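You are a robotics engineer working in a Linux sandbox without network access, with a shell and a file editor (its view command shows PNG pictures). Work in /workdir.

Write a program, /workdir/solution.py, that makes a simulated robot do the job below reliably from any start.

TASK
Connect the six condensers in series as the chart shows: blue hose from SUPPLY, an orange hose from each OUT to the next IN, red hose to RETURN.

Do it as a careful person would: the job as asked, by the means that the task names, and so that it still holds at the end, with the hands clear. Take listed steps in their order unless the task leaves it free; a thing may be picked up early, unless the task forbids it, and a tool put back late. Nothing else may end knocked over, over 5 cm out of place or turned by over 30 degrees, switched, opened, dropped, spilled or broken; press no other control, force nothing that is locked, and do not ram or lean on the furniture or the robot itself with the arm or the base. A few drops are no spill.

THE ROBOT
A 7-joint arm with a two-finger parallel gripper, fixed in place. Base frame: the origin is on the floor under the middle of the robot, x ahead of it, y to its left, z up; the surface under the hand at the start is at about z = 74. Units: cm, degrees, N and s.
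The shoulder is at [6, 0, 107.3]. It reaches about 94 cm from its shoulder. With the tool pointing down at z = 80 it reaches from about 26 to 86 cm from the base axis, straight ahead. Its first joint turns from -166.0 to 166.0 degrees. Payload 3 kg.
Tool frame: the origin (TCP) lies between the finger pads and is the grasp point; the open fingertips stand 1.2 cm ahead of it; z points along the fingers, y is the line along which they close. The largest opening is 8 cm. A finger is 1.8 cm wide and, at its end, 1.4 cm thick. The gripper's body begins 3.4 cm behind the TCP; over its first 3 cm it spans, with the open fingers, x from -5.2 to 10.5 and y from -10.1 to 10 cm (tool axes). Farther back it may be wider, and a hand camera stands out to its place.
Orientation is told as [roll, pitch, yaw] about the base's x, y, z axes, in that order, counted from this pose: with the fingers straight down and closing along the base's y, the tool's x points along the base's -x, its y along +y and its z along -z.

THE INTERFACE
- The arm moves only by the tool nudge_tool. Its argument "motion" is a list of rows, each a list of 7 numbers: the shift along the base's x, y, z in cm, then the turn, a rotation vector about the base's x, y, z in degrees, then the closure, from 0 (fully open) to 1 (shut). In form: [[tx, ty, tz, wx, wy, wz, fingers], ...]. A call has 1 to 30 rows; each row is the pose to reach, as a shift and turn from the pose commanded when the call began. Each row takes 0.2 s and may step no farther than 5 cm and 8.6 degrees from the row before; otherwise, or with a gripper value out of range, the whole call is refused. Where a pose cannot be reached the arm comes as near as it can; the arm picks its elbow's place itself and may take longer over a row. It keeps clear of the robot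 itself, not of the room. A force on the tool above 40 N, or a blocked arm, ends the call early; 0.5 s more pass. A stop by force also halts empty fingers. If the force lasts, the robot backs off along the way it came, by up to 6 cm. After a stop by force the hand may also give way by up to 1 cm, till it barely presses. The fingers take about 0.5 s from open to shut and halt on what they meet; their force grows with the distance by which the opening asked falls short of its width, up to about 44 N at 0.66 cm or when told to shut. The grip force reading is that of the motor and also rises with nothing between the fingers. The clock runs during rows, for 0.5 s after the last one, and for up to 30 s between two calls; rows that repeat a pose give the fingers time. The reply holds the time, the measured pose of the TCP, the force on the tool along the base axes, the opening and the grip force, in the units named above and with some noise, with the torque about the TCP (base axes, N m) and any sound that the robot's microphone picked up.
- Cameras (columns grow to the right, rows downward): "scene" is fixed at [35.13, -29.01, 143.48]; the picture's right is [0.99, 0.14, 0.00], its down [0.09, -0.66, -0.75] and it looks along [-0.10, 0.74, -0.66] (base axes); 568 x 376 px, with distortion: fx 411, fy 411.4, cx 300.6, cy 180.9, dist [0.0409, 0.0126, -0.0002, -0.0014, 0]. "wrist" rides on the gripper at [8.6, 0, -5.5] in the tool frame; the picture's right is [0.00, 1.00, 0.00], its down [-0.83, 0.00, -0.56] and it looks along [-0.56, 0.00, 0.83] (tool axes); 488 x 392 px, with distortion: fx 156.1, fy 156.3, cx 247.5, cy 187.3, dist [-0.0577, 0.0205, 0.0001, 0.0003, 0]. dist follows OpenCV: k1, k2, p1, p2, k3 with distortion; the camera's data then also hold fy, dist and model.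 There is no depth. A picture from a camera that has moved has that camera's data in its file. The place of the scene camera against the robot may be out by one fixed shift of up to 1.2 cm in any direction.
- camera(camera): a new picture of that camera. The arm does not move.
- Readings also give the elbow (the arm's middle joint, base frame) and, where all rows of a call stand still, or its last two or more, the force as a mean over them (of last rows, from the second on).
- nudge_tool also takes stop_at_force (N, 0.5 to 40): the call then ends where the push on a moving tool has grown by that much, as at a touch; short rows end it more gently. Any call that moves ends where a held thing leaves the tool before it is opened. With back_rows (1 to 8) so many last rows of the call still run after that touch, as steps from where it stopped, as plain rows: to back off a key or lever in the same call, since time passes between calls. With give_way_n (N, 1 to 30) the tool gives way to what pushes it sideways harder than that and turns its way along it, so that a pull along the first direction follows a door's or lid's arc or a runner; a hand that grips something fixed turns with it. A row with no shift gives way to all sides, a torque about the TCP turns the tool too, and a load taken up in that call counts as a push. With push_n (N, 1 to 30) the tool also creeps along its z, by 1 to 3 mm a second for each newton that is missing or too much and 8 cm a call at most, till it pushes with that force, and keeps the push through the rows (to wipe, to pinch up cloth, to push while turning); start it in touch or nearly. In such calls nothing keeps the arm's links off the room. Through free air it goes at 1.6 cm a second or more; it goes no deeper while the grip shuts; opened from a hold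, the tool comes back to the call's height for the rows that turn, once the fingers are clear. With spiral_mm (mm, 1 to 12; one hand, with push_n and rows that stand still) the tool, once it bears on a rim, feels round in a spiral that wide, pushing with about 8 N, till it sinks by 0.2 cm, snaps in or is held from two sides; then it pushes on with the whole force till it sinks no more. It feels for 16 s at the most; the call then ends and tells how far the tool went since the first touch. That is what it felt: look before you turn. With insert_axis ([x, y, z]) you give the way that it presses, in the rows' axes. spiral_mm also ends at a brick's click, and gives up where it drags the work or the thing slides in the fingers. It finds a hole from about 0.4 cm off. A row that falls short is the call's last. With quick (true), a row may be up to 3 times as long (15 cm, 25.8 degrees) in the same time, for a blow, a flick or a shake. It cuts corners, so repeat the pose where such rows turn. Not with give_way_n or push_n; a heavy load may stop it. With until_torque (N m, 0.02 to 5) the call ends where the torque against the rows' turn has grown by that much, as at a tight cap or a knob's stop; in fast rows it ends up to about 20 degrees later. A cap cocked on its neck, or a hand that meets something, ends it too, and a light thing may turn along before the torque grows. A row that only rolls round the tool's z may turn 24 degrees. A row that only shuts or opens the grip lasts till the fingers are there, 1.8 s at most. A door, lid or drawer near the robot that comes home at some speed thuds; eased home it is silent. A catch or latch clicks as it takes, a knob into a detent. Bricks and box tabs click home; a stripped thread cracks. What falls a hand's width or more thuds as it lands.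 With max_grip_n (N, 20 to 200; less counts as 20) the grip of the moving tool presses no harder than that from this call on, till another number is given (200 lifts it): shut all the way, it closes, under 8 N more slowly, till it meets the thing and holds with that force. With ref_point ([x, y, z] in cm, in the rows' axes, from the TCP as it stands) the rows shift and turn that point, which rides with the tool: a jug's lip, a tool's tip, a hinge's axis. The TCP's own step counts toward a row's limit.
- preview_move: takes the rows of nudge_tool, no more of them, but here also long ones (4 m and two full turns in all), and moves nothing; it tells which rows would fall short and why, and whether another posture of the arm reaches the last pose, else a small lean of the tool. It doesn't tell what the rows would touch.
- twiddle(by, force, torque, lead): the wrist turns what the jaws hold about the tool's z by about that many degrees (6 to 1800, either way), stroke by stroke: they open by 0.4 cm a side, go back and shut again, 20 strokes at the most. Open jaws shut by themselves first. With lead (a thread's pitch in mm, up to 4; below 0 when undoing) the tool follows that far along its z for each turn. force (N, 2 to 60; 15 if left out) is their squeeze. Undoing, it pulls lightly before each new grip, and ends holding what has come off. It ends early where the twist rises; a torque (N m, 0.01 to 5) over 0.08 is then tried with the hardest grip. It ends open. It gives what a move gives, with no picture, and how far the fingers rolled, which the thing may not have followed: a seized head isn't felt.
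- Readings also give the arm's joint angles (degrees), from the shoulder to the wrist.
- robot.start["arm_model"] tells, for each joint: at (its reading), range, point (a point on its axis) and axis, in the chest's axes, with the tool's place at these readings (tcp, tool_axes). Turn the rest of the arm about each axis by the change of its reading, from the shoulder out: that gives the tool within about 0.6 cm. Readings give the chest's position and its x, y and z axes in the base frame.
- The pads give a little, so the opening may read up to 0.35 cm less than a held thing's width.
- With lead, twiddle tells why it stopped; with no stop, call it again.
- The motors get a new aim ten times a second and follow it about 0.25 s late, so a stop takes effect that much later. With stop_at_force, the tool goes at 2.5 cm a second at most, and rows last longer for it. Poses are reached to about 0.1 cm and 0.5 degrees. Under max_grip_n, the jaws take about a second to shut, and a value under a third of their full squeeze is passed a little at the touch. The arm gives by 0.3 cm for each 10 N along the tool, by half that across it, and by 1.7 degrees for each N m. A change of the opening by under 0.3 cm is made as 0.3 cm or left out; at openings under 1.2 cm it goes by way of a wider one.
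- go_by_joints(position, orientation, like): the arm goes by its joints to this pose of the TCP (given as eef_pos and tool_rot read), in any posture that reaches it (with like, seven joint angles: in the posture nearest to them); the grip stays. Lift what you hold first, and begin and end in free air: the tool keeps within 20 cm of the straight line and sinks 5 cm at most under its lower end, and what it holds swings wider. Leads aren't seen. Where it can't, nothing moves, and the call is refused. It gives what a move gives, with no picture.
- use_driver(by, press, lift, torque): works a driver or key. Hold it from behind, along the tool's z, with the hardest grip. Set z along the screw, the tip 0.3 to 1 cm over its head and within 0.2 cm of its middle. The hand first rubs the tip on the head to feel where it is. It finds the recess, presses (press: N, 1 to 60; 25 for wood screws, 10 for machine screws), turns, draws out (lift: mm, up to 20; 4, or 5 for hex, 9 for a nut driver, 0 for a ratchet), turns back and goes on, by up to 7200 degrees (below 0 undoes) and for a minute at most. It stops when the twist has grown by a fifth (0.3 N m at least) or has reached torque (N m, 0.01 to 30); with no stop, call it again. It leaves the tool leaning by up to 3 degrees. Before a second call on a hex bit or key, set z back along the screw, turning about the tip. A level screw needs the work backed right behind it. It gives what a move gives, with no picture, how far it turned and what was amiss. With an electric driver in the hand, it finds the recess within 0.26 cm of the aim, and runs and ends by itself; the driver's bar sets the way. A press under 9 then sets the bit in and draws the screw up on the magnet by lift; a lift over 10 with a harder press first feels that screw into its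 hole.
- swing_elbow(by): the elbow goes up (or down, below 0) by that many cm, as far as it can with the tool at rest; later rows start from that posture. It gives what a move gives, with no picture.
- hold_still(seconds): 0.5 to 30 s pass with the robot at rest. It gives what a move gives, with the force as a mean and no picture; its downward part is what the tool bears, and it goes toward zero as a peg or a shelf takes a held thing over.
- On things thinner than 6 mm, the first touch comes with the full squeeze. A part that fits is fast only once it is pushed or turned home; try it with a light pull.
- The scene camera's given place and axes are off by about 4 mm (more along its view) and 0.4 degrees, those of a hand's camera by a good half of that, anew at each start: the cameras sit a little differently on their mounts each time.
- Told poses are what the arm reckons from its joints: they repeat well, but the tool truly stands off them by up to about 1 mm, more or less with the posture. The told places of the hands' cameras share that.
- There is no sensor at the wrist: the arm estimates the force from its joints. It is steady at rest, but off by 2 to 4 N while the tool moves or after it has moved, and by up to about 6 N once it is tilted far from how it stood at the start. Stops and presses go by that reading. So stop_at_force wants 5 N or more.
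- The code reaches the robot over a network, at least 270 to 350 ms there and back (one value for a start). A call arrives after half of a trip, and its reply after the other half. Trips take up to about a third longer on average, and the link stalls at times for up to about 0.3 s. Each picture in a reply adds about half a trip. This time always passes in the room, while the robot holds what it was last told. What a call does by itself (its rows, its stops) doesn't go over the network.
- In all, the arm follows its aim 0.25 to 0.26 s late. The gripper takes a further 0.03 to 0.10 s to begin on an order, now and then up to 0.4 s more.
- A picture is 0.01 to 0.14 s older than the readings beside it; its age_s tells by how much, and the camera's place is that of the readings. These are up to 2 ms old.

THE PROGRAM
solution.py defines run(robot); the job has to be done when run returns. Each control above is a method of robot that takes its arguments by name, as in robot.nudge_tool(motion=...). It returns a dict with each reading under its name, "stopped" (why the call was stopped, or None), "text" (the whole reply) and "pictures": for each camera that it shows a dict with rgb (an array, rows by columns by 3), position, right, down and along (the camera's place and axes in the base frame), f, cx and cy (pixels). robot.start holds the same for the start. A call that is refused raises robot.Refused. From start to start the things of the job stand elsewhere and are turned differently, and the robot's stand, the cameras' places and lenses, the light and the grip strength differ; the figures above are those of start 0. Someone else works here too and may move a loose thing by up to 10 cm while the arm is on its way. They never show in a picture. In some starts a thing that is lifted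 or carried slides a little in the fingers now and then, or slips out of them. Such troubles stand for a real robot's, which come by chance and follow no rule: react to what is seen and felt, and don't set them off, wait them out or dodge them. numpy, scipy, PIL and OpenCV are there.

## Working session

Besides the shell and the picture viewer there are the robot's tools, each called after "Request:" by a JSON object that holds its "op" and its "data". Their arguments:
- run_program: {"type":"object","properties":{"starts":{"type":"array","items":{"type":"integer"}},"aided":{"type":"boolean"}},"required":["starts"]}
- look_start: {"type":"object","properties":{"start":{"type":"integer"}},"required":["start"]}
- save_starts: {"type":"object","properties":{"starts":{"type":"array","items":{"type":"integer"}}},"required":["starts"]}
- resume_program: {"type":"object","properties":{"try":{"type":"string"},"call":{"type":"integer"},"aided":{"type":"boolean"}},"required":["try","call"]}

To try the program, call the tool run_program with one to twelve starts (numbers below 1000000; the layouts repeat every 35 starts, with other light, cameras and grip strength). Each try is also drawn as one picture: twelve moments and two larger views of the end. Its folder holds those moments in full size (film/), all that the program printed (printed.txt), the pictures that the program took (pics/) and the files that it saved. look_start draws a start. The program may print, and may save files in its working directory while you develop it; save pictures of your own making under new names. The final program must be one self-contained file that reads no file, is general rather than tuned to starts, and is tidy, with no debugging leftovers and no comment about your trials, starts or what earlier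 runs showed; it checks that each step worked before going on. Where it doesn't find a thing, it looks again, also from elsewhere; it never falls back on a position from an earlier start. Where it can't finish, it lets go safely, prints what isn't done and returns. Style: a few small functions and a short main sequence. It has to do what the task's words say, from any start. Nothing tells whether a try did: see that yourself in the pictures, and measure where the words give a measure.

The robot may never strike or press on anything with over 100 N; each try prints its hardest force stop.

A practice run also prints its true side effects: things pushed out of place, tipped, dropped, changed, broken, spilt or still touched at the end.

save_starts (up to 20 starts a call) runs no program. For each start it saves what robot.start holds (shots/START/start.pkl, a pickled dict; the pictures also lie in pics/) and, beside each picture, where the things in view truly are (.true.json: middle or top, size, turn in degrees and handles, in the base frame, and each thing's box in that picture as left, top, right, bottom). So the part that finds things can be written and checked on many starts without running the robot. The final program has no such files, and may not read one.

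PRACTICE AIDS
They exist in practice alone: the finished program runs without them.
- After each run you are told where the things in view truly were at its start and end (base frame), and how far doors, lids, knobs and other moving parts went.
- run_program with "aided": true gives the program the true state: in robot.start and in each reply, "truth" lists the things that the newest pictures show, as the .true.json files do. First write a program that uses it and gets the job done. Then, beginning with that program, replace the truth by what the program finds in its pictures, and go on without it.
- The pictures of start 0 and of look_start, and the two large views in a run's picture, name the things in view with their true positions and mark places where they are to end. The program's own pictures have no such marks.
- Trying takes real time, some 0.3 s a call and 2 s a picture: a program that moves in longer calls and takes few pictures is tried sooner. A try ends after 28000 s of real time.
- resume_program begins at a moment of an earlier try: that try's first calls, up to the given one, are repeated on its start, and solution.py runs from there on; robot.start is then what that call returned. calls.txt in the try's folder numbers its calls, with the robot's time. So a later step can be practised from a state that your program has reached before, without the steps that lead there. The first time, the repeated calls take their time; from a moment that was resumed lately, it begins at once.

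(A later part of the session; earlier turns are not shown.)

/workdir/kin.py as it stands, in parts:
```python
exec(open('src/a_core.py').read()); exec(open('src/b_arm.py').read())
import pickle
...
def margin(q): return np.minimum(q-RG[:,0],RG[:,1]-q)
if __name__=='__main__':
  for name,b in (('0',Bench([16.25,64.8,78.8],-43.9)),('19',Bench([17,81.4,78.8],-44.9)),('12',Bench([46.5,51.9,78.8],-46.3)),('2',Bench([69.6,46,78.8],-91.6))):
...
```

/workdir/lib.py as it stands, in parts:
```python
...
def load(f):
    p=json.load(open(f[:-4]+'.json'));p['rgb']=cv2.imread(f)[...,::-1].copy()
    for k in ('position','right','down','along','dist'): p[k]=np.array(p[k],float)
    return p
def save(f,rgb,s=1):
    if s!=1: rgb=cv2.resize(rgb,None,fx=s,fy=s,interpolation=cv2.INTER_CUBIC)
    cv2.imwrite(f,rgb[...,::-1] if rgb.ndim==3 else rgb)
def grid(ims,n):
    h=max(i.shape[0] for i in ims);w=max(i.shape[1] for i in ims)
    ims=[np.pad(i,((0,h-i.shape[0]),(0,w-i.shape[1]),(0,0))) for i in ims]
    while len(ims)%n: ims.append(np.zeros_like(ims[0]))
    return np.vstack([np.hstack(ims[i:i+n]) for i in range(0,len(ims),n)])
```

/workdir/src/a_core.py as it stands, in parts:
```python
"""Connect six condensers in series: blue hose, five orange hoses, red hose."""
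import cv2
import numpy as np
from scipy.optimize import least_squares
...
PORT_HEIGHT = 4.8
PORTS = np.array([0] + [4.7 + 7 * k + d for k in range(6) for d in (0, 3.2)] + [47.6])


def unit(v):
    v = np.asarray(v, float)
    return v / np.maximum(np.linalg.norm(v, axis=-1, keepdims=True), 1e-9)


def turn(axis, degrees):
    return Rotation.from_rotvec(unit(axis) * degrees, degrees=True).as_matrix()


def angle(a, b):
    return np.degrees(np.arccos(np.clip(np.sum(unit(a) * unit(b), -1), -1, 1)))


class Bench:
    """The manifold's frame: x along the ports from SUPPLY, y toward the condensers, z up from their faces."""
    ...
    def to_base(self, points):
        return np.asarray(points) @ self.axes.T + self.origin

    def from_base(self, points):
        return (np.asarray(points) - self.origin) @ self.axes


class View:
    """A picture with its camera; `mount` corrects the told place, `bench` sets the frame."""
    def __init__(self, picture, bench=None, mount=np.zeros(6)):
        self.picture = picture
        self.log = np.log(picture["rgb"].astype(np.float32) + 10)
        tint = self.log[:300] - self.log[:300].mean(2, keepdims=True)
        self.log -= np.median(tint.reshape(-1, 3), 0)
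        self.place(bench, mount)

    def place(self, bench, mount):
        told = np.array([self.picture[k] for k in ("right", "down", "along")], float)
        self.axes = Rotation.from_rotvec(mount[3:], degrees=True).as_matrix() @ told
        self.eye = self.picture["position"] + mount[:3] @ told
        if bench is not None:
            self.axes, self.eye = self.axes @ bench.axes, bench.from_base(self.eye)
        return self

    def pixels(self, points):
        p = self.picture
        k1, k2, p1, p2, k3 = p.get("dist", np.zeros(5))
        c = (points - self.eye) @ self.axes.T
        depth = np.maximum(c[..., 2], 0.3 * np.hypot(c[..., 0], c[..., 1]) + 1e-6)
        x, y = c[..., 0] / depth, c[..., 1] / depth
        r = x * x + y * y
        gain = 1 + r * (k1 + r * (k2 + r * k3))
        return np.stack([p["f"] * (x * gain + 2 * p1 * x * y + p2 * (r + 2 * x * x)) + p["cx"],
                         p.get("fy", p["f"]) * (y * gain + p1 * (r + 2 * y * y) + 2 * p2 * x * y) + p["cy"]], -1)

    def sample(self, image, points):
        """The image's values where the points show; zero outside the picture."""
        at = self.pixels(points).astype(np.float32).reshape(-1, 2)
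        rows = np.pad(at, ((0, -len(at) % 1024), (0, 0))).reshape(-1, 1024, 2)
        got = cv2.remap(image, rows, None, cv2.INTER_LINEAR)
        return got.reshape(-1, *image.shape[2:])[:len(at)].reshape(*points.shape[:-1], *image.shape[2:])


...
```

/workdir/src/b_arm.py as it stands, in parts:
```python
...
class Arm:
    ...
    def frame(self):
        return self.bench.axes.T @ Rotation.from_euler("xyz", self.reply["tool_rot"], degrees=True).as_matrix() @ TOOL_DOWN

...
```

View /workdir/v/c.png

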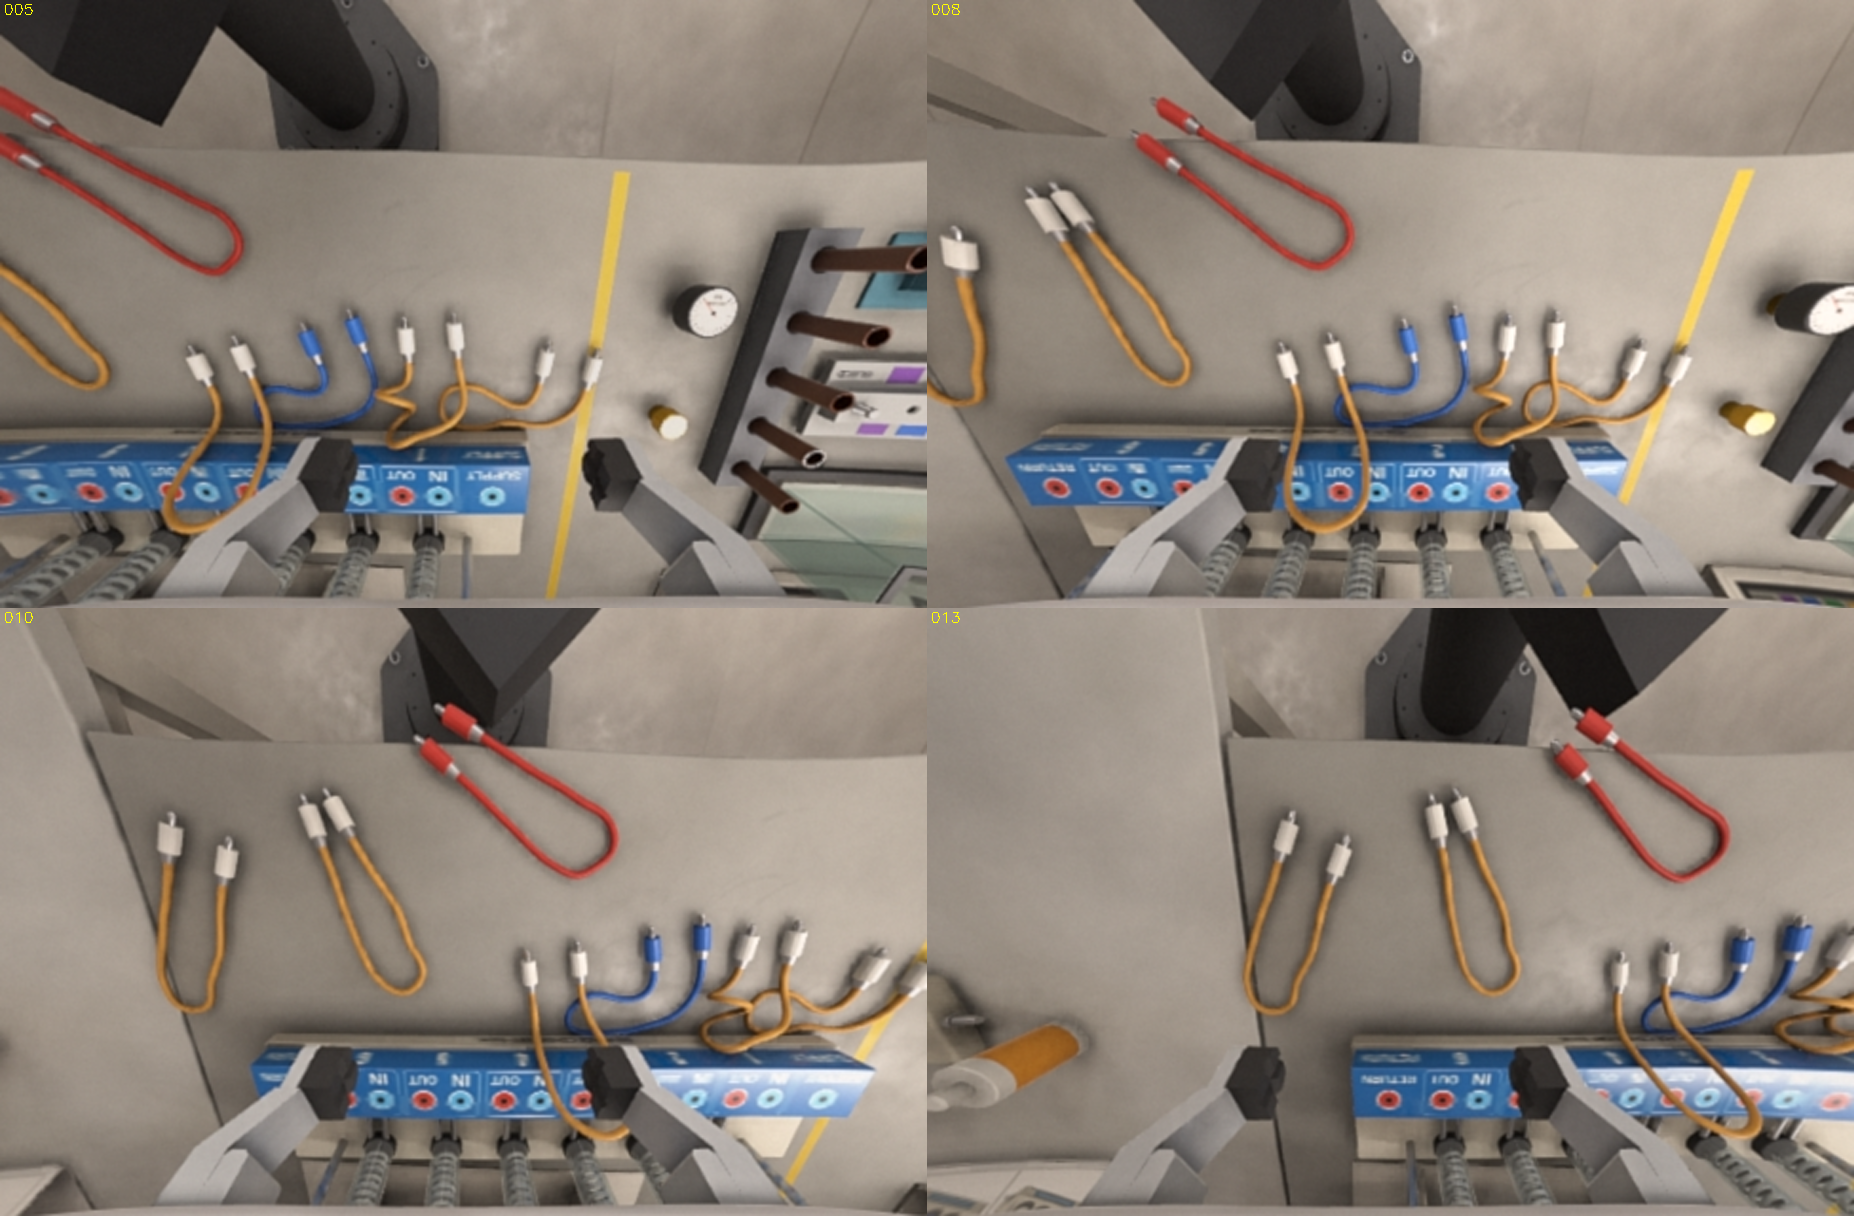

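View /workdir/v/a.png

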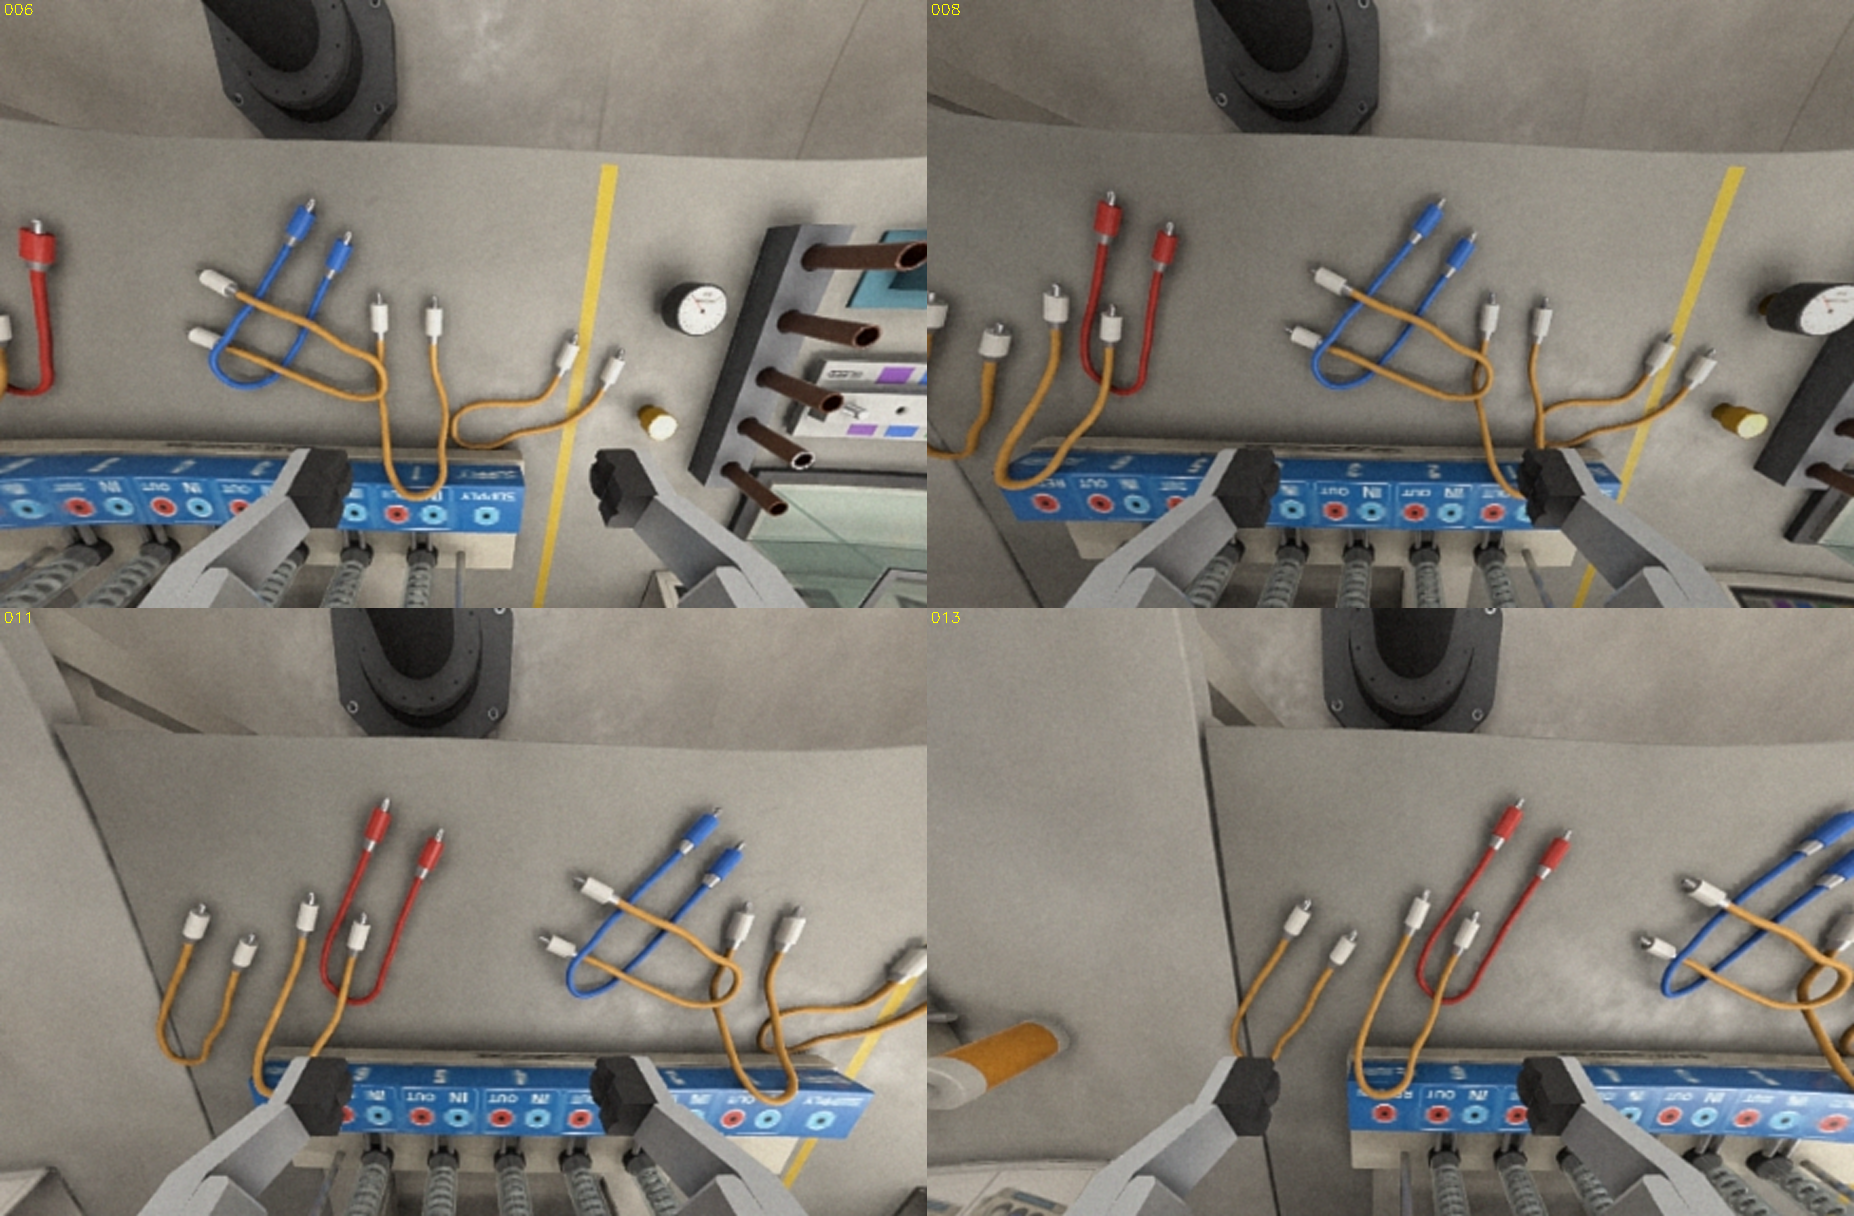

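```bash
cd /workdir; python3 - <<'E'
import pickle,glob,collections,json
c=collections.Counter()
for d in glob.glob('runs/011_*'):
    L=pickle.load(open(d+'/log.pkl','rb'))
    for l in L:
        for t in l['truth'] or []: c[t.get('name') or t.get('what')]+=1
print(c)
L=pickle.load(open('runs/011_start0/log.pkl','rb'))
print(L[0]['truth'][:3])
E
cut -c1-190 runs/011_start2/trace.txt | tail -22
```

```text
Counter({'hose coupling': 1080, 'orange hose': 540, 'blue hose': 108})
[{'name': 'blue hose', 'centre': [23.0, 48.5, 74.4], 'corners': [[15.9, 48.4, 74.6], [28.0, 44.7, 74.3], [28.7, 46.8, 74.3], [19.2, 52.0, 74.3]], 'top_z': 74.6}, {'name': 'hose coupling', 'centre': [15.0, 46.8, 74.6], 'size': [1.3, 1.3, 4.0], 'yaw': -29.0, 'tilt': 90, 'foot_top_z': [74.0, 75.3]}, {'name': 'hose coupling', 'centre': [18.8, 44.6, 74.6], 'size': [1.3, 1.3, 4.0], 'yaw': -29.0, 'tilt': 90, 'foot_top_z': [74.0, 75.3]}]
t 44.2 at [-0.01, -15.02, 10.06] z [0.01, -0.62, -0.79] err 0.07 0.4 F [2.7, 0.2, 0.0] gap 1.27 q [48.0, 58.0, -22.0, 57.0, 38.0, 101.0, 29.0]  
t 46.3 at [0.02, -7.96, 14.0] z [-0.01, -0.01, -1.0] err 0.04 0.6 F [1.6, 0.6, -0.2] gap 1.27 q [65.0, 45.0, -35.0, 81.0, 28.0, 63.0, 27.0]  
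t 48.9 at [-0.01, -1.01, 12.01] z [0.0, 0.79, -0.61] err 0.02 0.4 F [1.2, -1.3, -0.1] gap 1.27 q [86.0, 65.0, -57.0, 97.0, 22.0, 7.0, 47.0]  
   pic 7
t 50.6 at [0.0, -1.0, 8.0] z [0.01, 0.79, -0.61] err 0.00 0.1 F [1.6, 0.1, 2.0] gap 1.27 q [85.0, 70.0, -56.0, 95.0, 23.0, 6.0, 49.0]  
t 52.0 at [0.07, -4.0, 13.93] z [0.0, 0.79, -0.61] err 0.09 0.2 F [1.3, 0.5, 0.2] gap 1.27 q [92.0, 62.0, -60.0, 103.0, 22.0, 7.0, 47.0]  
t 55.7 at [15.98, -15.01, 10.03] z [0.0, -0.62, -0.79] err 0.04 0.2 F [2.4, 0.2, 1.3] gap 1.27 q [50.0, 41.0, -30.0, 90.0, 32.0, 92.0, 12.0]  
t 57.8 at [15.93, -8.02, 14.03] z [-0.0, 0.0, -1.0] err 0.08 0.1 F [1.6, 0.1, -0.3] gap 1.27 q [66.0, 30.0, -41.0, 108.0, 24.0, 51.0, 15.0]  
t 60.3 at [15.99, -0.99, 12.01] z [-0.0, 0.79, -0.61] err 0.02 0.2 F [2.1, 0.6, 1.2] gap 1.27 q [76.0, 48.0, -47.0, 119.0, 29.0, -14.0, 24.0]  
t 61.5 at [16.02, -0.98, 7.97] z [0.0, 0.79, -0.61] err 0.04 0.1 F [0.7, 0.5, 1.5] gap 1.27 q [73.0, 53.0, -42.0, 117.0, 29.0, -17.0, 25.0]  
t 63.0 at [16.01, -4.03, 13.89] z [-0.0, 0.79, -0.62] err 0.11 0.3 F [1.2, 1.6, 0.5] gap 1.27 q [83.0, 45.0, -51.0, 125.0, 31.0, -14.0, 22.0]  
t 66.4 at [31.98, -15.01, 10.11] z [-0.0, -0.61, -0.79] err 0.12 0.3 F [1.6, -0.2, 0.4] gap 1.27 q [49.0, 35.0, -41.0, 106.0, 27.0, 88.0, -3.0]  
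t 68.5 at [32.02, -7.95, 14.03] z [0.0, -0.0, -1.0] err 0.06 0.3 F [1.9, 0.2, 0.1] gap 1.27 q [62.0, 21.0, -49.0, 122.0, 22.0, 46.0, 1.0]  
t 70.9 at [32.04, -0.98, 12.03] z [0.0, 0.79, -0.62] err 0.06 0.3 F [0.0, -0.9, -0.1] gap 1.27 q [35.0, 31.0, -15.0, 132.0, 27.0, -32.0, -2.0]  
t 72.4 at [31.94, -1.0, 8.87] z [0.0, 0.79, -0.62] err 0.88 0.1 F [0.7, 0.8, 0.2] gap 1.27 q [54.0, 42.0, -40.0, 132.0, 2.0, -33.0, 33.0]  
t 73.6 at [31.93, -4.04, 14.0] z [0.0, 0.79, -0.62] err 0.08 0.1 F [1.1, 1.3, 0.6] gap 1.27 q [63.0, 32.0, -47.0, 140.0, 5.0, -30.0, 27.0]  
t 77.2 at [47.69, -14.91, 10.0] z [-0.0, -0.62, -0.79] err 0.13 0.3 F [2.0, 0.7, 0.3] gap 1.27 q [15.0, 26.0, -18.0, 111.0, 7.0, 82.0, -5.0]  
t 79.2 at [47.53, -8.05, 14.07] z [0.01, 0.0, -1.0] err 0.11 0.5 F [1.4, 0.2, 0.0] gap 1.27 q [18.0, 11.0, -19.0, 128.0, 5.0, 41.0, -3.0]  
t 83.4 at [47.7, -1.04, 11.94] z [-0.0, 0.79, -0.62] err 0.12 0.3 F [0.5, -1.0, -0.2] gap 1.27 q [70.0, 49.0, -68.0, 126.0, 141.0, 29.0, -101.0]  
   pic 8
t 85.2 at [47.59, -1.01, 7.98] z [-0.0, 0.79, -0.62] err 0.02 0.1 F [-0.4, 1.2, 1.5] gap 1.27 q [68.0, 55.0, -64.0, 125.0, 147.0, 31.0, -103.0]  
t 86.6 at [47.54, -3.94, 14.01] z [-0.0, 0.78, -0.62] err 0.09 0.1 F [0.6, 0.9, -0.2] gap 1.27 q [77.0, 45.0, -73.0, 132.0, 139.0, 28.0, -102.0]  
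```

```bash
cd /workdir; cat > off.py <<'E'
import sys,pickle,glob,os,time
from lib import load,save,grid
for f in sorted(glob.glob('src/[a-y]_*.py')): exec(open(f).read())
def trace(*a): pass
def keep(*a): pass
def note(*a): pass
def getrun(d,idx=None):
    L=pickle.load(open(d+'/log.pkl','rb'))
    fs=sorted(glob.glob(d+'/pics/*wrist.png'),key=lambda f:int(os.path.basename(f).split('_')[0]))
    fs=fs[-len(L):] if len(fs)>len(L) else fs
    bench=Bench(L[-1]['origin'],L[-1]['yaw']); mount=L[-1]['mount']
    def view(i):
        b0=Bench(L[i]['origin'],L[i]['yaw'])
        v=View(load(fs[i]),bench,mount)
        v.hide_hand(bench.from_base(b0.to_base(L[i]['at'])),bench.axes.T@b0.axes@L[i]['frame'],L[i]['gap']) if hasattr(v,'hide_hand') else None
        return v
    return L,bench,view
def truths(L,bench,idx):
    out=[]
    for i in idx:
        col=None
        for t in L[i]['truth'] or []:
            if t['name']!='hose coupling': col=t['name'].split()[0]; continue
            c=bench.from_base(t['centre']); h=np.radians(t['yaw']-90); ti=np.radians(t['tilt'])
            d=np.array([np.cos(h)*np.sin(ti),np.sin(h)*np.sin(ti),np.cos(ti)])@bench.axes
            out=[o for o in out if np.linalg.norm(o[1]-c)>.5]+[(col,c,d)]
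    return out
E
python3 - <<'E'
exec(open('off.py').read())
for d in sorted(glob.glob('runs/011_*')):
    L,bench,view=getrun(d)
    T=truths(L,bench,range(4))
    vs=[view(i) for i in range(4)]
    s=d[9:]+' n=%d '%len(T)
    def hs(c):
        x,y=c[...,0]-c[...,1],c[...,1]-c[...,2]; return np.degrees(np.arctan2(y,x)),np.hypot(x,y),c.mean(-1)
    for col in('orange','blue'):
      for nm,off in(('hose',-2.4),('slv',0)):
        C=np.array([v.sample(v.log,(c+dd*off)[None])[0] for v in vs for k,c,dd in T if k==col and abs(c[0]-v.eye[0])<14])
        if len(C): h,sa,br=hs(C); s+=f'| {col[0]}{nm} h{np.percentile(h,[10,50,90]).round().astype(int)} s{np.percentile(sa,[10,90]).round(2)} '
    P=np.array([[u,-3.05,-1] for u in (-2,2,10,16,24,30,38,45)]+[[u,1.5,0] for u in (-2,2,10,16,24,30,38,45)])
    C=np.vstack([v.sample(v.log,P) for v in vs]);h,sa,br=hs(C); m=sa>.3
    s+=f'| man h{np.percentile(h[m],[10,50,90]).round().astype(int)}'
    print(s)
E
```

```text
start0 n=10 | ohose h[56 58 62] s[0.21 0.42] | oslv h[-142 -131 -123] s[0.01 0.06] | bhose h[-124 -123 -122] s[0.4  0.46] | bslv h[-133 -132 -130] s[0.64 0.77] | man h[-146 -143 -132]
start12 n=10 | ohose h[59 61 64] s[0.45 0.53] | oslv h[-116 -107  -63] s[0.01 0.02] | bhose h[-127 -125 -124] s[0.56 0.62] | bslv h[-134 -132 -129] s[0.74 0.8 ] | man h[-150 -143 -136]
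start13 n=10 | ohose h[59 61 62] s[0.41 0.51] | oslv h[-122 -107 -100] s[0.02 0.03] | bhose h[-129 -126 -122] s[0.55 0.64] | bslv h[-131 -131 -131] s[0.79 0.81] | man h[-149 -143 -137]
start19 n=10 | ohose h[-51  60  64] s[0.31 0.53] | oslv h[-139 -103  -78] s[0.01 0.04] | bhose h[-131 -130 -128] s[0.61 0.66] | bslv h[-134 -133 -132] s[0.76 0.79] | man h[-147 -143 -139]
start2 n=10 | ohose h[52 59 61] s[0.23 0.52] | oslv h[-143 -124 -111] s[0.01 0.03] | bhose h[-127 -123 -123] s[0.47 0.56] | bslv h[-133 -133 -131] s[0.79 0.83] | man h[-150 -144 -135]
start21 n=10 | ohose h[-63  58  79] s[0.01 0.47] | oslv h[-135 -120  -92] s[0.01 0.02] | bhose h[-117 -115 -115] s[0.28 0.34] | bslv h[-131 -130 -130] s[0.75 0.78] | man h[-148 -141 -136]
start23 n=10 | ohose h[45 63 64] s[0.04 0.57] | oslv h[-135 -126 -117] s[0.   0.02] | bhose h[-129 -127 -123] s[0.48 0.68] | bslv h[-132  -40   57] s[0.35 0.79] | man h[-149 -143 -138]
start4 n=10 | ohose h[53 56 60] s[0.35 0.49] | oslv h[-120  -96  -65] s[0.01 0.03] | bhose h[-129 -129 -128] s[0.7  0.73] | bslv h[-132 -130 -129] s[0.7  0.78] | man h[-148 -141 -133]
start5 n=10 | ohose h[55 60 62] s[0.25 0.55] | oslv h[-158 -128  -78] s[0.01 0.05] | bhose h[-125 -125 -125] s[0.52 0.6 ] | bslv h[-134 -133 -133] s[0.73 0.8 ] | man h[-146 -142 -131]
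start6 n=10 | ohose h[57 59 62] s[0.38 0.51] | oslv h[-126 -112  -97] s[0.01 0.03] | bhose h[-129 -128 -127] s[0.65 0.68] | bslv h[-131 -131 -130] s[0.74 0.77] | man h[-147 -141 -134]
start8 n=10 | ohose h[46 53 56] s[0.19 0.42] | oslv h[-112  -98  -70] s[0.01 0.02] | bhose h[-123 -122 -120] s[0.49 0.54] | bslv h[-133 -132 -132] s[0.79 0.81] | man h[-148 -142 -134]
start9 n=10 | ohose h[52 56 60] s[0.28 0.47] | oslv h[-132 -122 -109] s[0.02 0.03] | bhose h[-127 -126 -125] s[0.62 0.66] | bslv h[-131 -131 -130] s[0.77 0.78] | man h[-148 -142 -135]
```

```bash
cd /workdir; python3 - <<'E'
exec(open('off.py').read())
ims=[]
for s,i in ((0,0),(8,1),(21,1),(23,1)):
    L,bench,view=getrun('runs/011_start%d'%s)
    v=view(i); T=truths(L,bench,range(4))
    r,g,b=cv2.split(v.log); x,y=r-g,g-b
    h=(np.degrees(np.arctan2(y,x))%360); sa=np.hypot(x,y)
    hsv=np.dstack([(h*3/2)%180,np.full(h.shape,255),np.clip(sa*255,0,255)]).astype(np.uint8)
    a=cv2.resize(v.picture['rgb'][110:290,90:330],None,fx=4,fy=4,interpolation=cv2.INTER_CUBIC)
    bb=cv2.resize(cv2.cvtColor(hsv,cv2.COLOR_HSV2RGB)[110:290,90:330],None,fx=4,fy=4,interpolation=cv2.INTER_NEAREST)
    for k,c,d in T:
        for s_ in(2,1,-1.2,-2):
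            p=(v.pixels(c+d*s_)-[90,110]+.5)*4
            cv2.circle(a,tuple(p.astype(int)),2,(0,255,0),-1)
    ims+=[a,bb]
save('v/a.png',grid(ims[:4],2)); save('v/b.png',grid(ims[4:],2))
E
```

```text
(no output)
```

View /workdir/v/b.png

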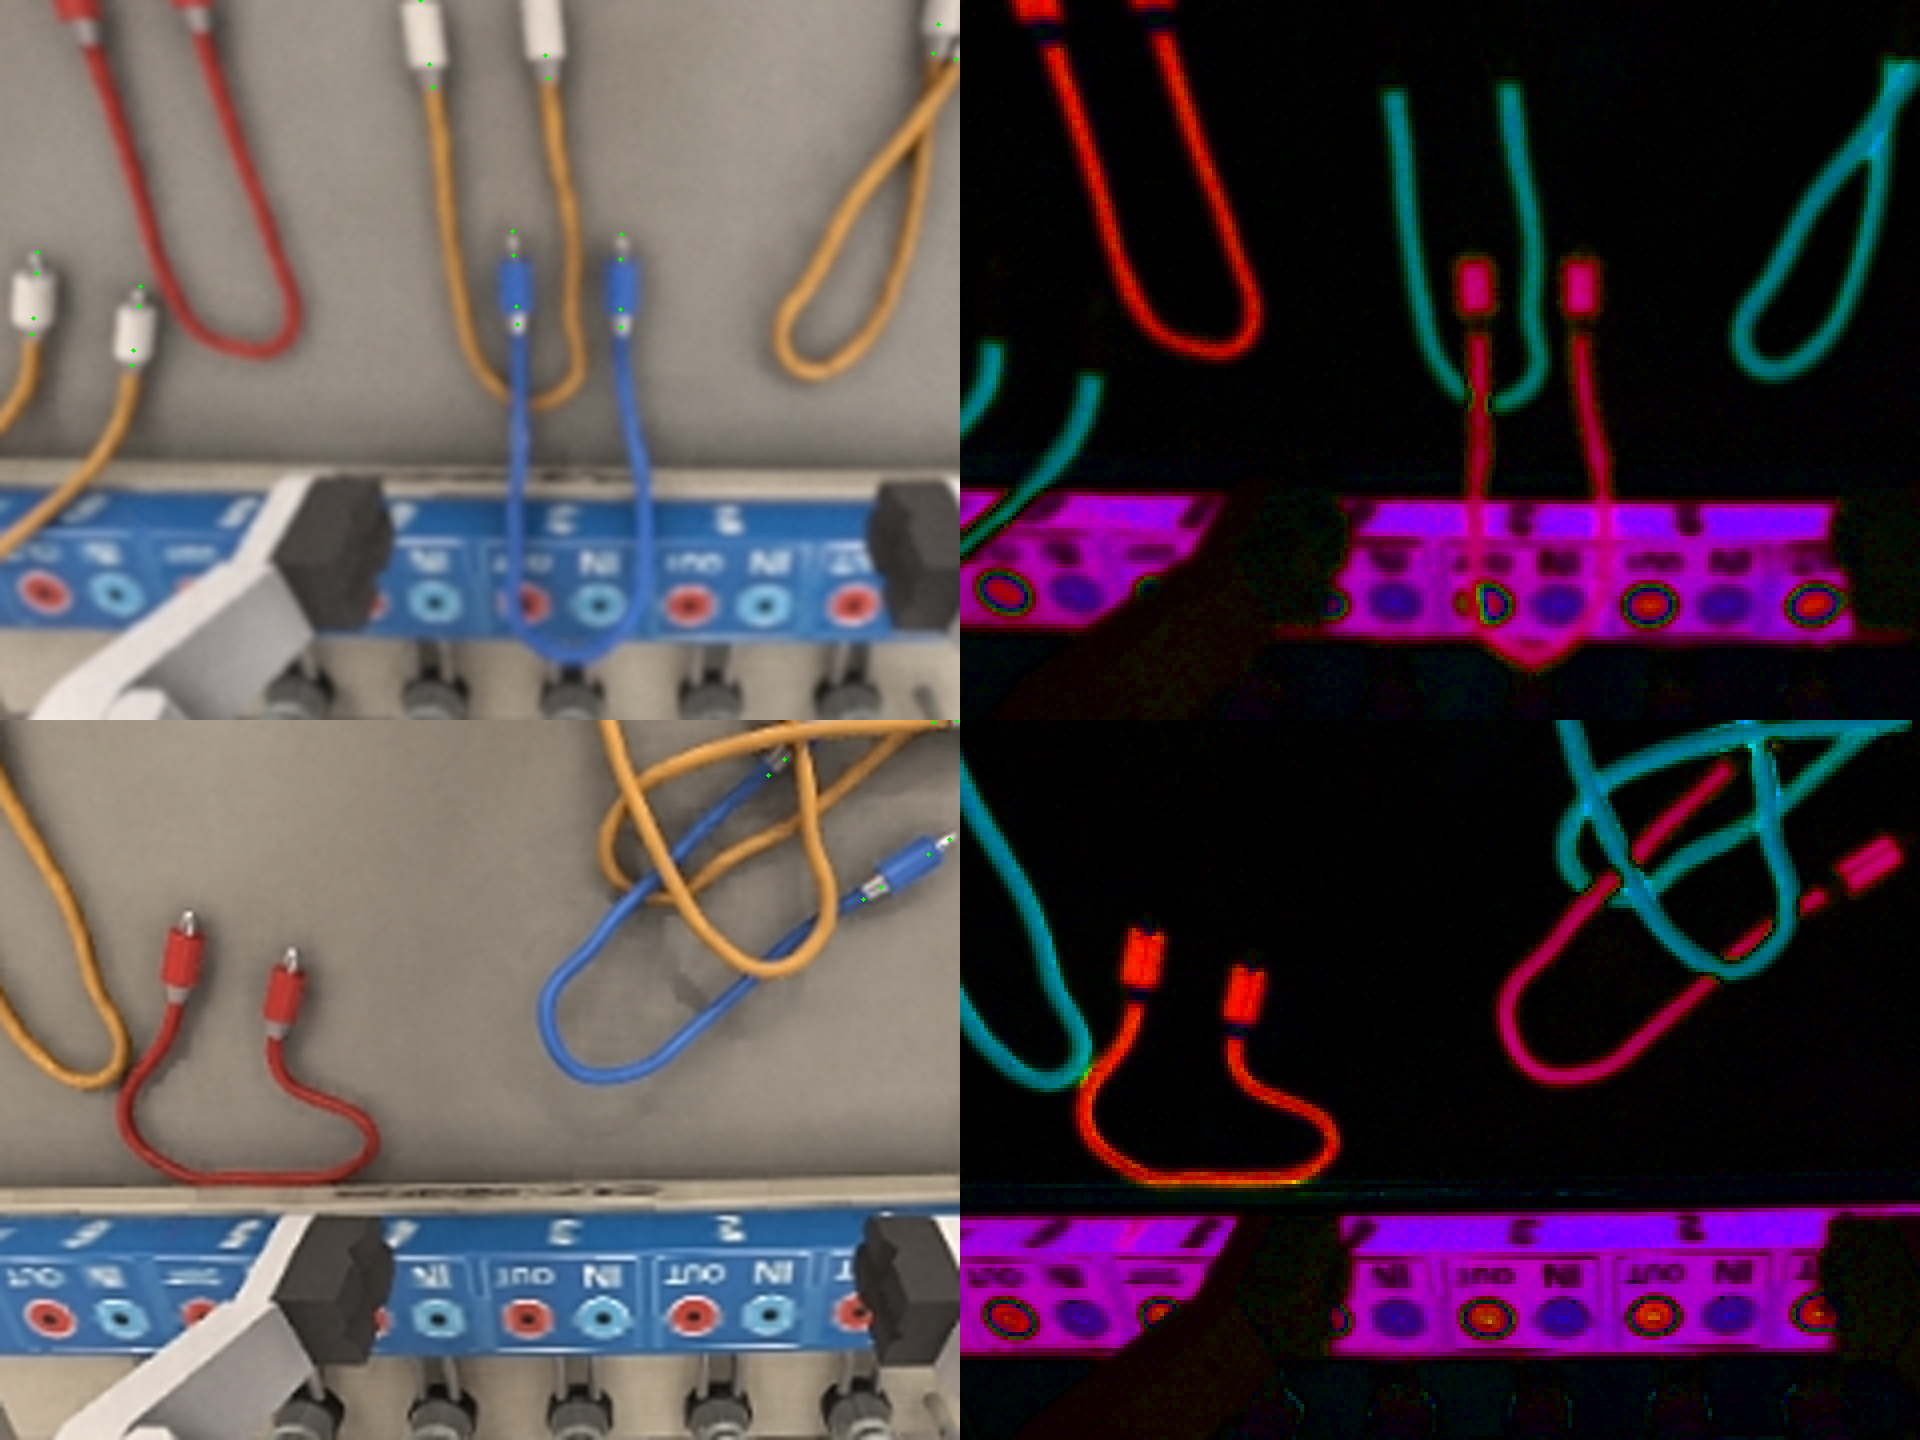

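```bash
cd /workdir; python3 - <<'E'
s=open('src/a_core.py').read()
s=s.replace('''PORTS = np.array([0] + [4.7 + 7 * k + d for k in range(6) for d in (0, 3.2)] + [47.6])
''','''PORTS = np.array([0] + [4.7 + 7 * k + d for k in range(6) for d in (0, 3.2)] + [47.6])
ORANGE, RED, BLUE, WHITE, CLEAR = range(5)
HUES = {ORANGE: (61, 17), RED: (4, 22), BLUE: (-124, 18)}
''')
s=s.replace('''        self.place(bench, mount)

    def place''','''        self.place(bench, mount)
        r, g, b = cv2.split(cv2.GaussianBlur(self.log, (0, 0), 0.5))
        hue, strength = np.degrees(np.arctan2(g - b, r - g)), np.hypot(g - b, r - g)
        paints = [ramp(strength, 0.2, 0.55) * ramp(abs(hue - mid), span, span - 7) for mid, span in HUES.values()]
        white = ramp(strength, 0.35, 0.15) * ramp(g - np.median(g[:300]), -0.7, -0.1)
        self.paint = np.dstack(paints + [white, np.ones_like(g)]).astype(np.float32)

    def hide_hand(self, at, frame, gap):
        """Mark the part of the picture that the gripper covers."""
        clear = np.ones(self.log.shape[:2], np.uint8)
        parts = [[(x, y, z) for x in (-3, 2.7) for y in (-10, -5, 0, 5, 10) for z in (-3.4, -4)]]
        for side in (-1, 1):
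            parts.append([(x, side * (gap / 2 + y), z) for x in (-1.05, 1.05)
                          for y, z in ((-0.1, 1.3), (1.5, 1.3), (0.3, -3.4), (2.9, -2), (2.9, -3.4))])
        for part in parts:
            cv2.fillConvexPoly(clear, cv2.convexHull(self.pixels(at + np.array(part) @ frame.T).astype(np.int32)), 0)
        self.paint *= clear[..., None]
        return self

    def place''')
s=s.replace('''def turn(axis''','''def ramp(x, zero, one):
    return np.clip((x - zero) / (one - zero), 0, 1)


def turn(axis''')
s=s.replace('''        c = (points - self.eye) @ self.axes.T
''','''        c = ((points - self.eye) @ self.axes.T).astype(points.dtype)
''')
open('src/a_core.py','w').write(s)
E
cat > src/c_see.py <<'E'


def directions(count):
    """Unit vectors spread evenly over the sphere."""
    k = np.arange(count) + 0.5
    z, spin = 1 - 2 * k / count, k * np.pi * (3 - 5 ** 0.5)
    return np.c_[np.sqrt(1 - z * z) * np.cos(spin), np.sqrt(1 - z * z) * np.sin(spin), z]


def behind_manifold(points, eye):
    """Whether the manifold's body hides the points from the eye."""
    ends = (MANIFOLD[:, None] + [[[0.1]], [[-0.1]]] - eye) / (points.reshape(-1, 3) - eye + 1e-9)
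    enter, leave = ends.min(0).max(1), ends.max(0).min(1)
    return ((enter < leave) & (enter < 1) & (leave > 0)).reshape(points.shape[:-1])


def hose_likeness(views, colour, points):
    """0..1: how well the points show the hose's colour in all views that see them."""
    total = seen = 0
    for view in views:
        paint = view.sample(view.paint[..., [colour, CLEAR]], points)
        weight = paint[..., 1] * ~behind_manifold(points, view.eye)
        total, seen = total + weight * np.log(0.08 + 0.92 * paint[..., 0]), seen + weight
    return np.exp((total + np.log(0.1) * np.maximum(2 - seen, 0)) / np.maximum(seen, 2))


def coupling_score(views, colour, centres, axes, blur):
    """How well couplings at these poses match the views, by their colours and outlines."""
    sleeve = WHITE if colour == ORANGE else colour
    # rows: along the axis, radius, degrees round it from the side that faces the camera
    spots = np.array([(s, 0.65, a) for s in (-0.7, 0, 0.7) for a in (-35, 0, 35)] + [(-1.55, 0.42, 0), (-2.3, 0.3, 0), (-2.8, 0, 0)])
    sides = np.array([(s, r, a) for s, r in ((-0.8, 0.65), (-0.3, 0.65), (0.3, 0.65), (0.8, 0.65), (-1.55, 0.42), (1.6, 0.22), (-2.3, 0.3))
                      for a in (-90, 90)])
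    rims = np.array([(s, r, a) for s, r in ((1.1, 0.65), (-1.1, 0.65)) for a in (-50, 50)] + [(-1.9, 0.3, 0)])
    total = seen = 0
    for view in views:
        sight = unit(view.eye - centres)
        facing = np.sum(sight * axes, 1, keepdims=True)
        across = unit(np.cross(axes, sight))
        toward = np.cross(across, axes)

        def at(rows, flip=1):
            s, r, a = rows[:, 0], rows[:, 1], np.radians(rows[:, 2])
            return (centres[:, None] + s[:, None] * axes[:, None] + (r * np.sin(a))[:, None] * across[:, None]
                    + (r * np.cos(a) * flip)[..., None] * toward[:, None])

        def step(points, normal):
            gap = view.sample(view.log, points + blur * normal[:, None]) - view.sample(view.log, points - blur * normal[:, None])
            return np.tanh(np.linalg.norm(gap, axis=-1) / 0.7)

        paint = view.sample(view.paint, at(spots))
        side = step(at(sides), across)
        rim = step(at(rims, np.where(facing * rims[:, 0] > 0, -1, 1)), unit(np.cross(sight, across)))
        cues = [paint[:, :9, sleeve].mean(1), 1 - paint[:, 9, :3].sum(1).clip(0, 1), paint[:, 10:, colour].mean(1),
                side[:, 0:8:2].mean(1), side[:, 1:8:2].mean(1), side[:, 8:].mean(1), rim[:, :2].mean(1), rim[:, 2:].mean(1)]
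        weight = paint[..., CLEAR].min(1) * ~behind_manifold(centres, view.eye) * (1.05 - facing[:, 0] ** 2)
        weight *= np.minimum(20 / np.linalg.norm(view.eye - centres, axis=1), 2) ** 2
        total = total + weight * (np.log(np.array(cues).T + 0.1) @ [2, 1, 1.5, 1, 1, 1, 1, 1] / 9.5)
        seen = seen + weight
    return np.exp((total + np.log(0.1) * 0.15) / (seen + 0.15))


def fit_coupling(views, colour, centre, axis, spread=0.3):
    """The best pose near this one, with its score."""
    random = np.random.default_rng(0)
    mean, cov = np.r_[centre, axis], np.eye(6) * spread ** 2 * np.array([1, 1, 1, 0.5, 0.5, 0.5])
    for _ in range(9):
        poses = random.multivariate_normal(mean, cov, 200)
        poses[:, 2], poses[:, 3:] = np.maximum(poses[:, 2], LYING), unit(poses[:, 3:])
        score = coupling_score(views, colour, poses[:, :3], poses[:, 3:], 0.15)
        best = poses[np.argsort(score)[-24:]]
        mean, cov = best.mean(0), 0.25 * cov + 0.9 * np.cov(best.T)
    return Coupling(colour, mean[:3], unit(mean[3:]), score.max())


def find_couplings(views, colour, low, high):
    """The couplings on hoses of this colour within a box, best first."""
    grid = np.stack(np.meshgrid(*[np.arange(a, b, 0.35, dtype=np.float32) for a, b in zip(low, high)]), -1).reshape(-1, 3)
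    painted = sum(view.sample(view.paint[..., colour].copy(), grid) for view in views)
    grid = grid[painted > 1.0]
    ends = grid[hose_likeness(views, colour, grid) > 0.4]
    ways = directions(120).astype(np.float32)
    ends, axes = np.repeat(ends, len(ways), 0), np.tile(ways, (len(ends), 1))
    for offset, wanted in ((-1.0, True), (0.75, False)):
        keep = (hose_likeness(views, colour, ends + offset * axes) > 0.35) == wanted
        ends, axes = ends[keep], axes[keep]
    centres = ends + 2.2 * axes
    keep = (centres[:, 2] > LYING - 0.4) & (hose_likeness(views, WHITE if colour == ORANGE else colour, centres) > 0.4)
    centres, axes = centres[keep], axes[keep]
    score = coupling_score(views, colour, centres, axes, 0.28)
    found = []
    while len(found) < 30 and score.size and score.max() > 0.3:
        k = score.argmax()
        found.append(fit_coupling(views, colour, centres[k], axes[k]))
        score[np.linalg.norm(centres - centres[k], axis=1) < 0.9] = 0
    found.sort(key=lambda c: -c.score)
    return [c for k, c in enumerate(found) if all(np.linalg.norm(c.centre - o.centre) > 1.1 for o in found[:k])]
E
python3 - <<'E'
s=open('/workdir/src/a_core.py').read()
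s=s.replace('''ORANGE, RED''','''LYING = 0.65 - PORT_HEIGHT
MANIFOLD = np.array([[-3, -3.1, -PORT_HEIGHT], [50.7, 2, 0]])
ORANGE, RED''',1)
s=s.replace('''import cv2
''','''from collections import namedtuple

import cv2
''',1)
s=s.replace('''

def unit(''','''
Coupling = namedtuple("Coupling", "colour centre axis score")


def unit(''',1)
s=s.replace('''        at = self.pixels(points).astype(np.float32).reshape(-1, 2)
        rows = np.pad(at, ((0, -len(at) % 1024), (0, 0))).reshape(-1, 1024, 2)''','''        at = self.pixels(points).astype(np.float32).reshape(-1, 2)
        rows = np.pad(at, ((0, 1024 - len(at) % 1024), (0, 0))).reshape(-1, 1024, 2)''')
open('/workdir/src/a_core.py','w').write(s)
E
cat > t2.py <<'E'
exec(open('off.py').read())
def draw(v,cs,s=2):
    a=cv2.resize(v.picture['rgb'][:320],None,fx=s,fy=s,interpolation=cv2.INTER_CUBIC)
    for c in cs:
        p=((v.pixels(np.array([c.centre+c.axis*k for k in (2.1,1.1,-1.1,-1.9)]))+.5)*s).astype(int)
        cv2.line(a,tuple(p[0]),tuple(p[3]),(0,255,0),1); cv2.circle(a,tuple(p[0]),3,(255,0,255),-1)
        cv2.putText(a,'%d'%(c.score*100),tuple(p[0]+[2,-4]),0,.45,(0,0,0),1)
    return a
if __name__=='__main__':
  for s in map(int,sys.argv[1:]):
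    L,bench,view=getrun('runs/011_start%d'%s)
    T=truths(L,bench,range(9)); vs=[view(i) for i in range(4)]
    t=time.time(); cs=[c for col in range(3) for c in find_couplings(vs,col,[-18,-32,-4.7],[68,-3,-1.5])]
    print('start',s,'t %.1f'%(time.time()-t),[[int(c.score*100) for c in cs if c.colour==k] for k in range(3)])
    E=[]
    for k,c,d in T:
        m=min(cs,key=lambda o:np.linalg.norm(o.centre-c)); e=m.centre+m.axis*.1-c
        if np.linalg.norm(e)<1: E.append(np.r_[e,angle(m.axis,d),m.score])
        else: print('  missed',k,c.round(1))
    E=np.array(E); print('   mean',E.mean(0).round(2),'sd',E.std(0).round(2),'minscore %.2f'%E[:,4].min())
    save('v/a.png',grid([draw(v,cs) for v in vs],2))
E
python3 t2.py 0 2 4 19
```

```text
start 0 t 8.8 [[82, 81, 77, 74, 72, 71, 66, 65, 61, 59, 58, 56, 56, 53, 51, 50, 50, 49, 49], [73, 72, 54, 54, 50, 50, 50, 48, 45], [70, 69, 54, 50, 45, 45, 45, 44, 43, 42, 41, 41, 40, 39, 39, 38, 38, 37]]
   mean [0.21 0.01 0.16 3.92 0.7 ] sd [0.05 0.05 0.05 2.21 0.07] minscore 0.57
start 2 t 7.8 [[84, 84, 82, 82, 81, 80, 79, 78, 77, 73, 58, 57, 57, 55, 52], [78, 78, 57, 55, 50, 48, 47, 45, 43, 37, 37], [73, 70, 51, 51, 50, 50, 49, 48, 47, 47, 46, 46, 44, 43, 43, 39]]
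   mean [-0.06  0.1   0.12  2.48  0.79] sd [0.04 0.03 0.08 0.86 0.05] minscore 0.71
start 4 t 6.6 [[73, 73, 73, 72, 72, 70, 70, 69, 64, 60, 53, 52, 52, 50, 50], [72, 72, 52, 52, 46, 45, 44, 44, 43, 36, 35], [69, 69, 51, 50, 43, 42, 41, 41, 41, 41, 38, 37, 35]]
   mean [ 0.07 -0.16  0.14  2.78  0.69] sd [0.05 0.07 0.06 1.53 0.04] minscore 0.60
start 19 t 8.8 [[79, 79, 77, 74, 71, 71, 70, 62, 62, 55, 55, 55, 54, 54, 54, 54, 54, 53, 53, 53, 51, 50], [77, 74, 55, 55, 53, 51, 47, 39, 38], [72, 71, 54, 54, 53, 52, 52, 51, 51, 50, 49, 47, 47, 45, 41, 41, 38]]
  missed orange [-10.7 -12.7  -4.4]
   mean [-0.18  0.11  0.2   4.84  0.72] sd [0.1  0.04 0.07 4.86 0.06] minscore 0.63
```

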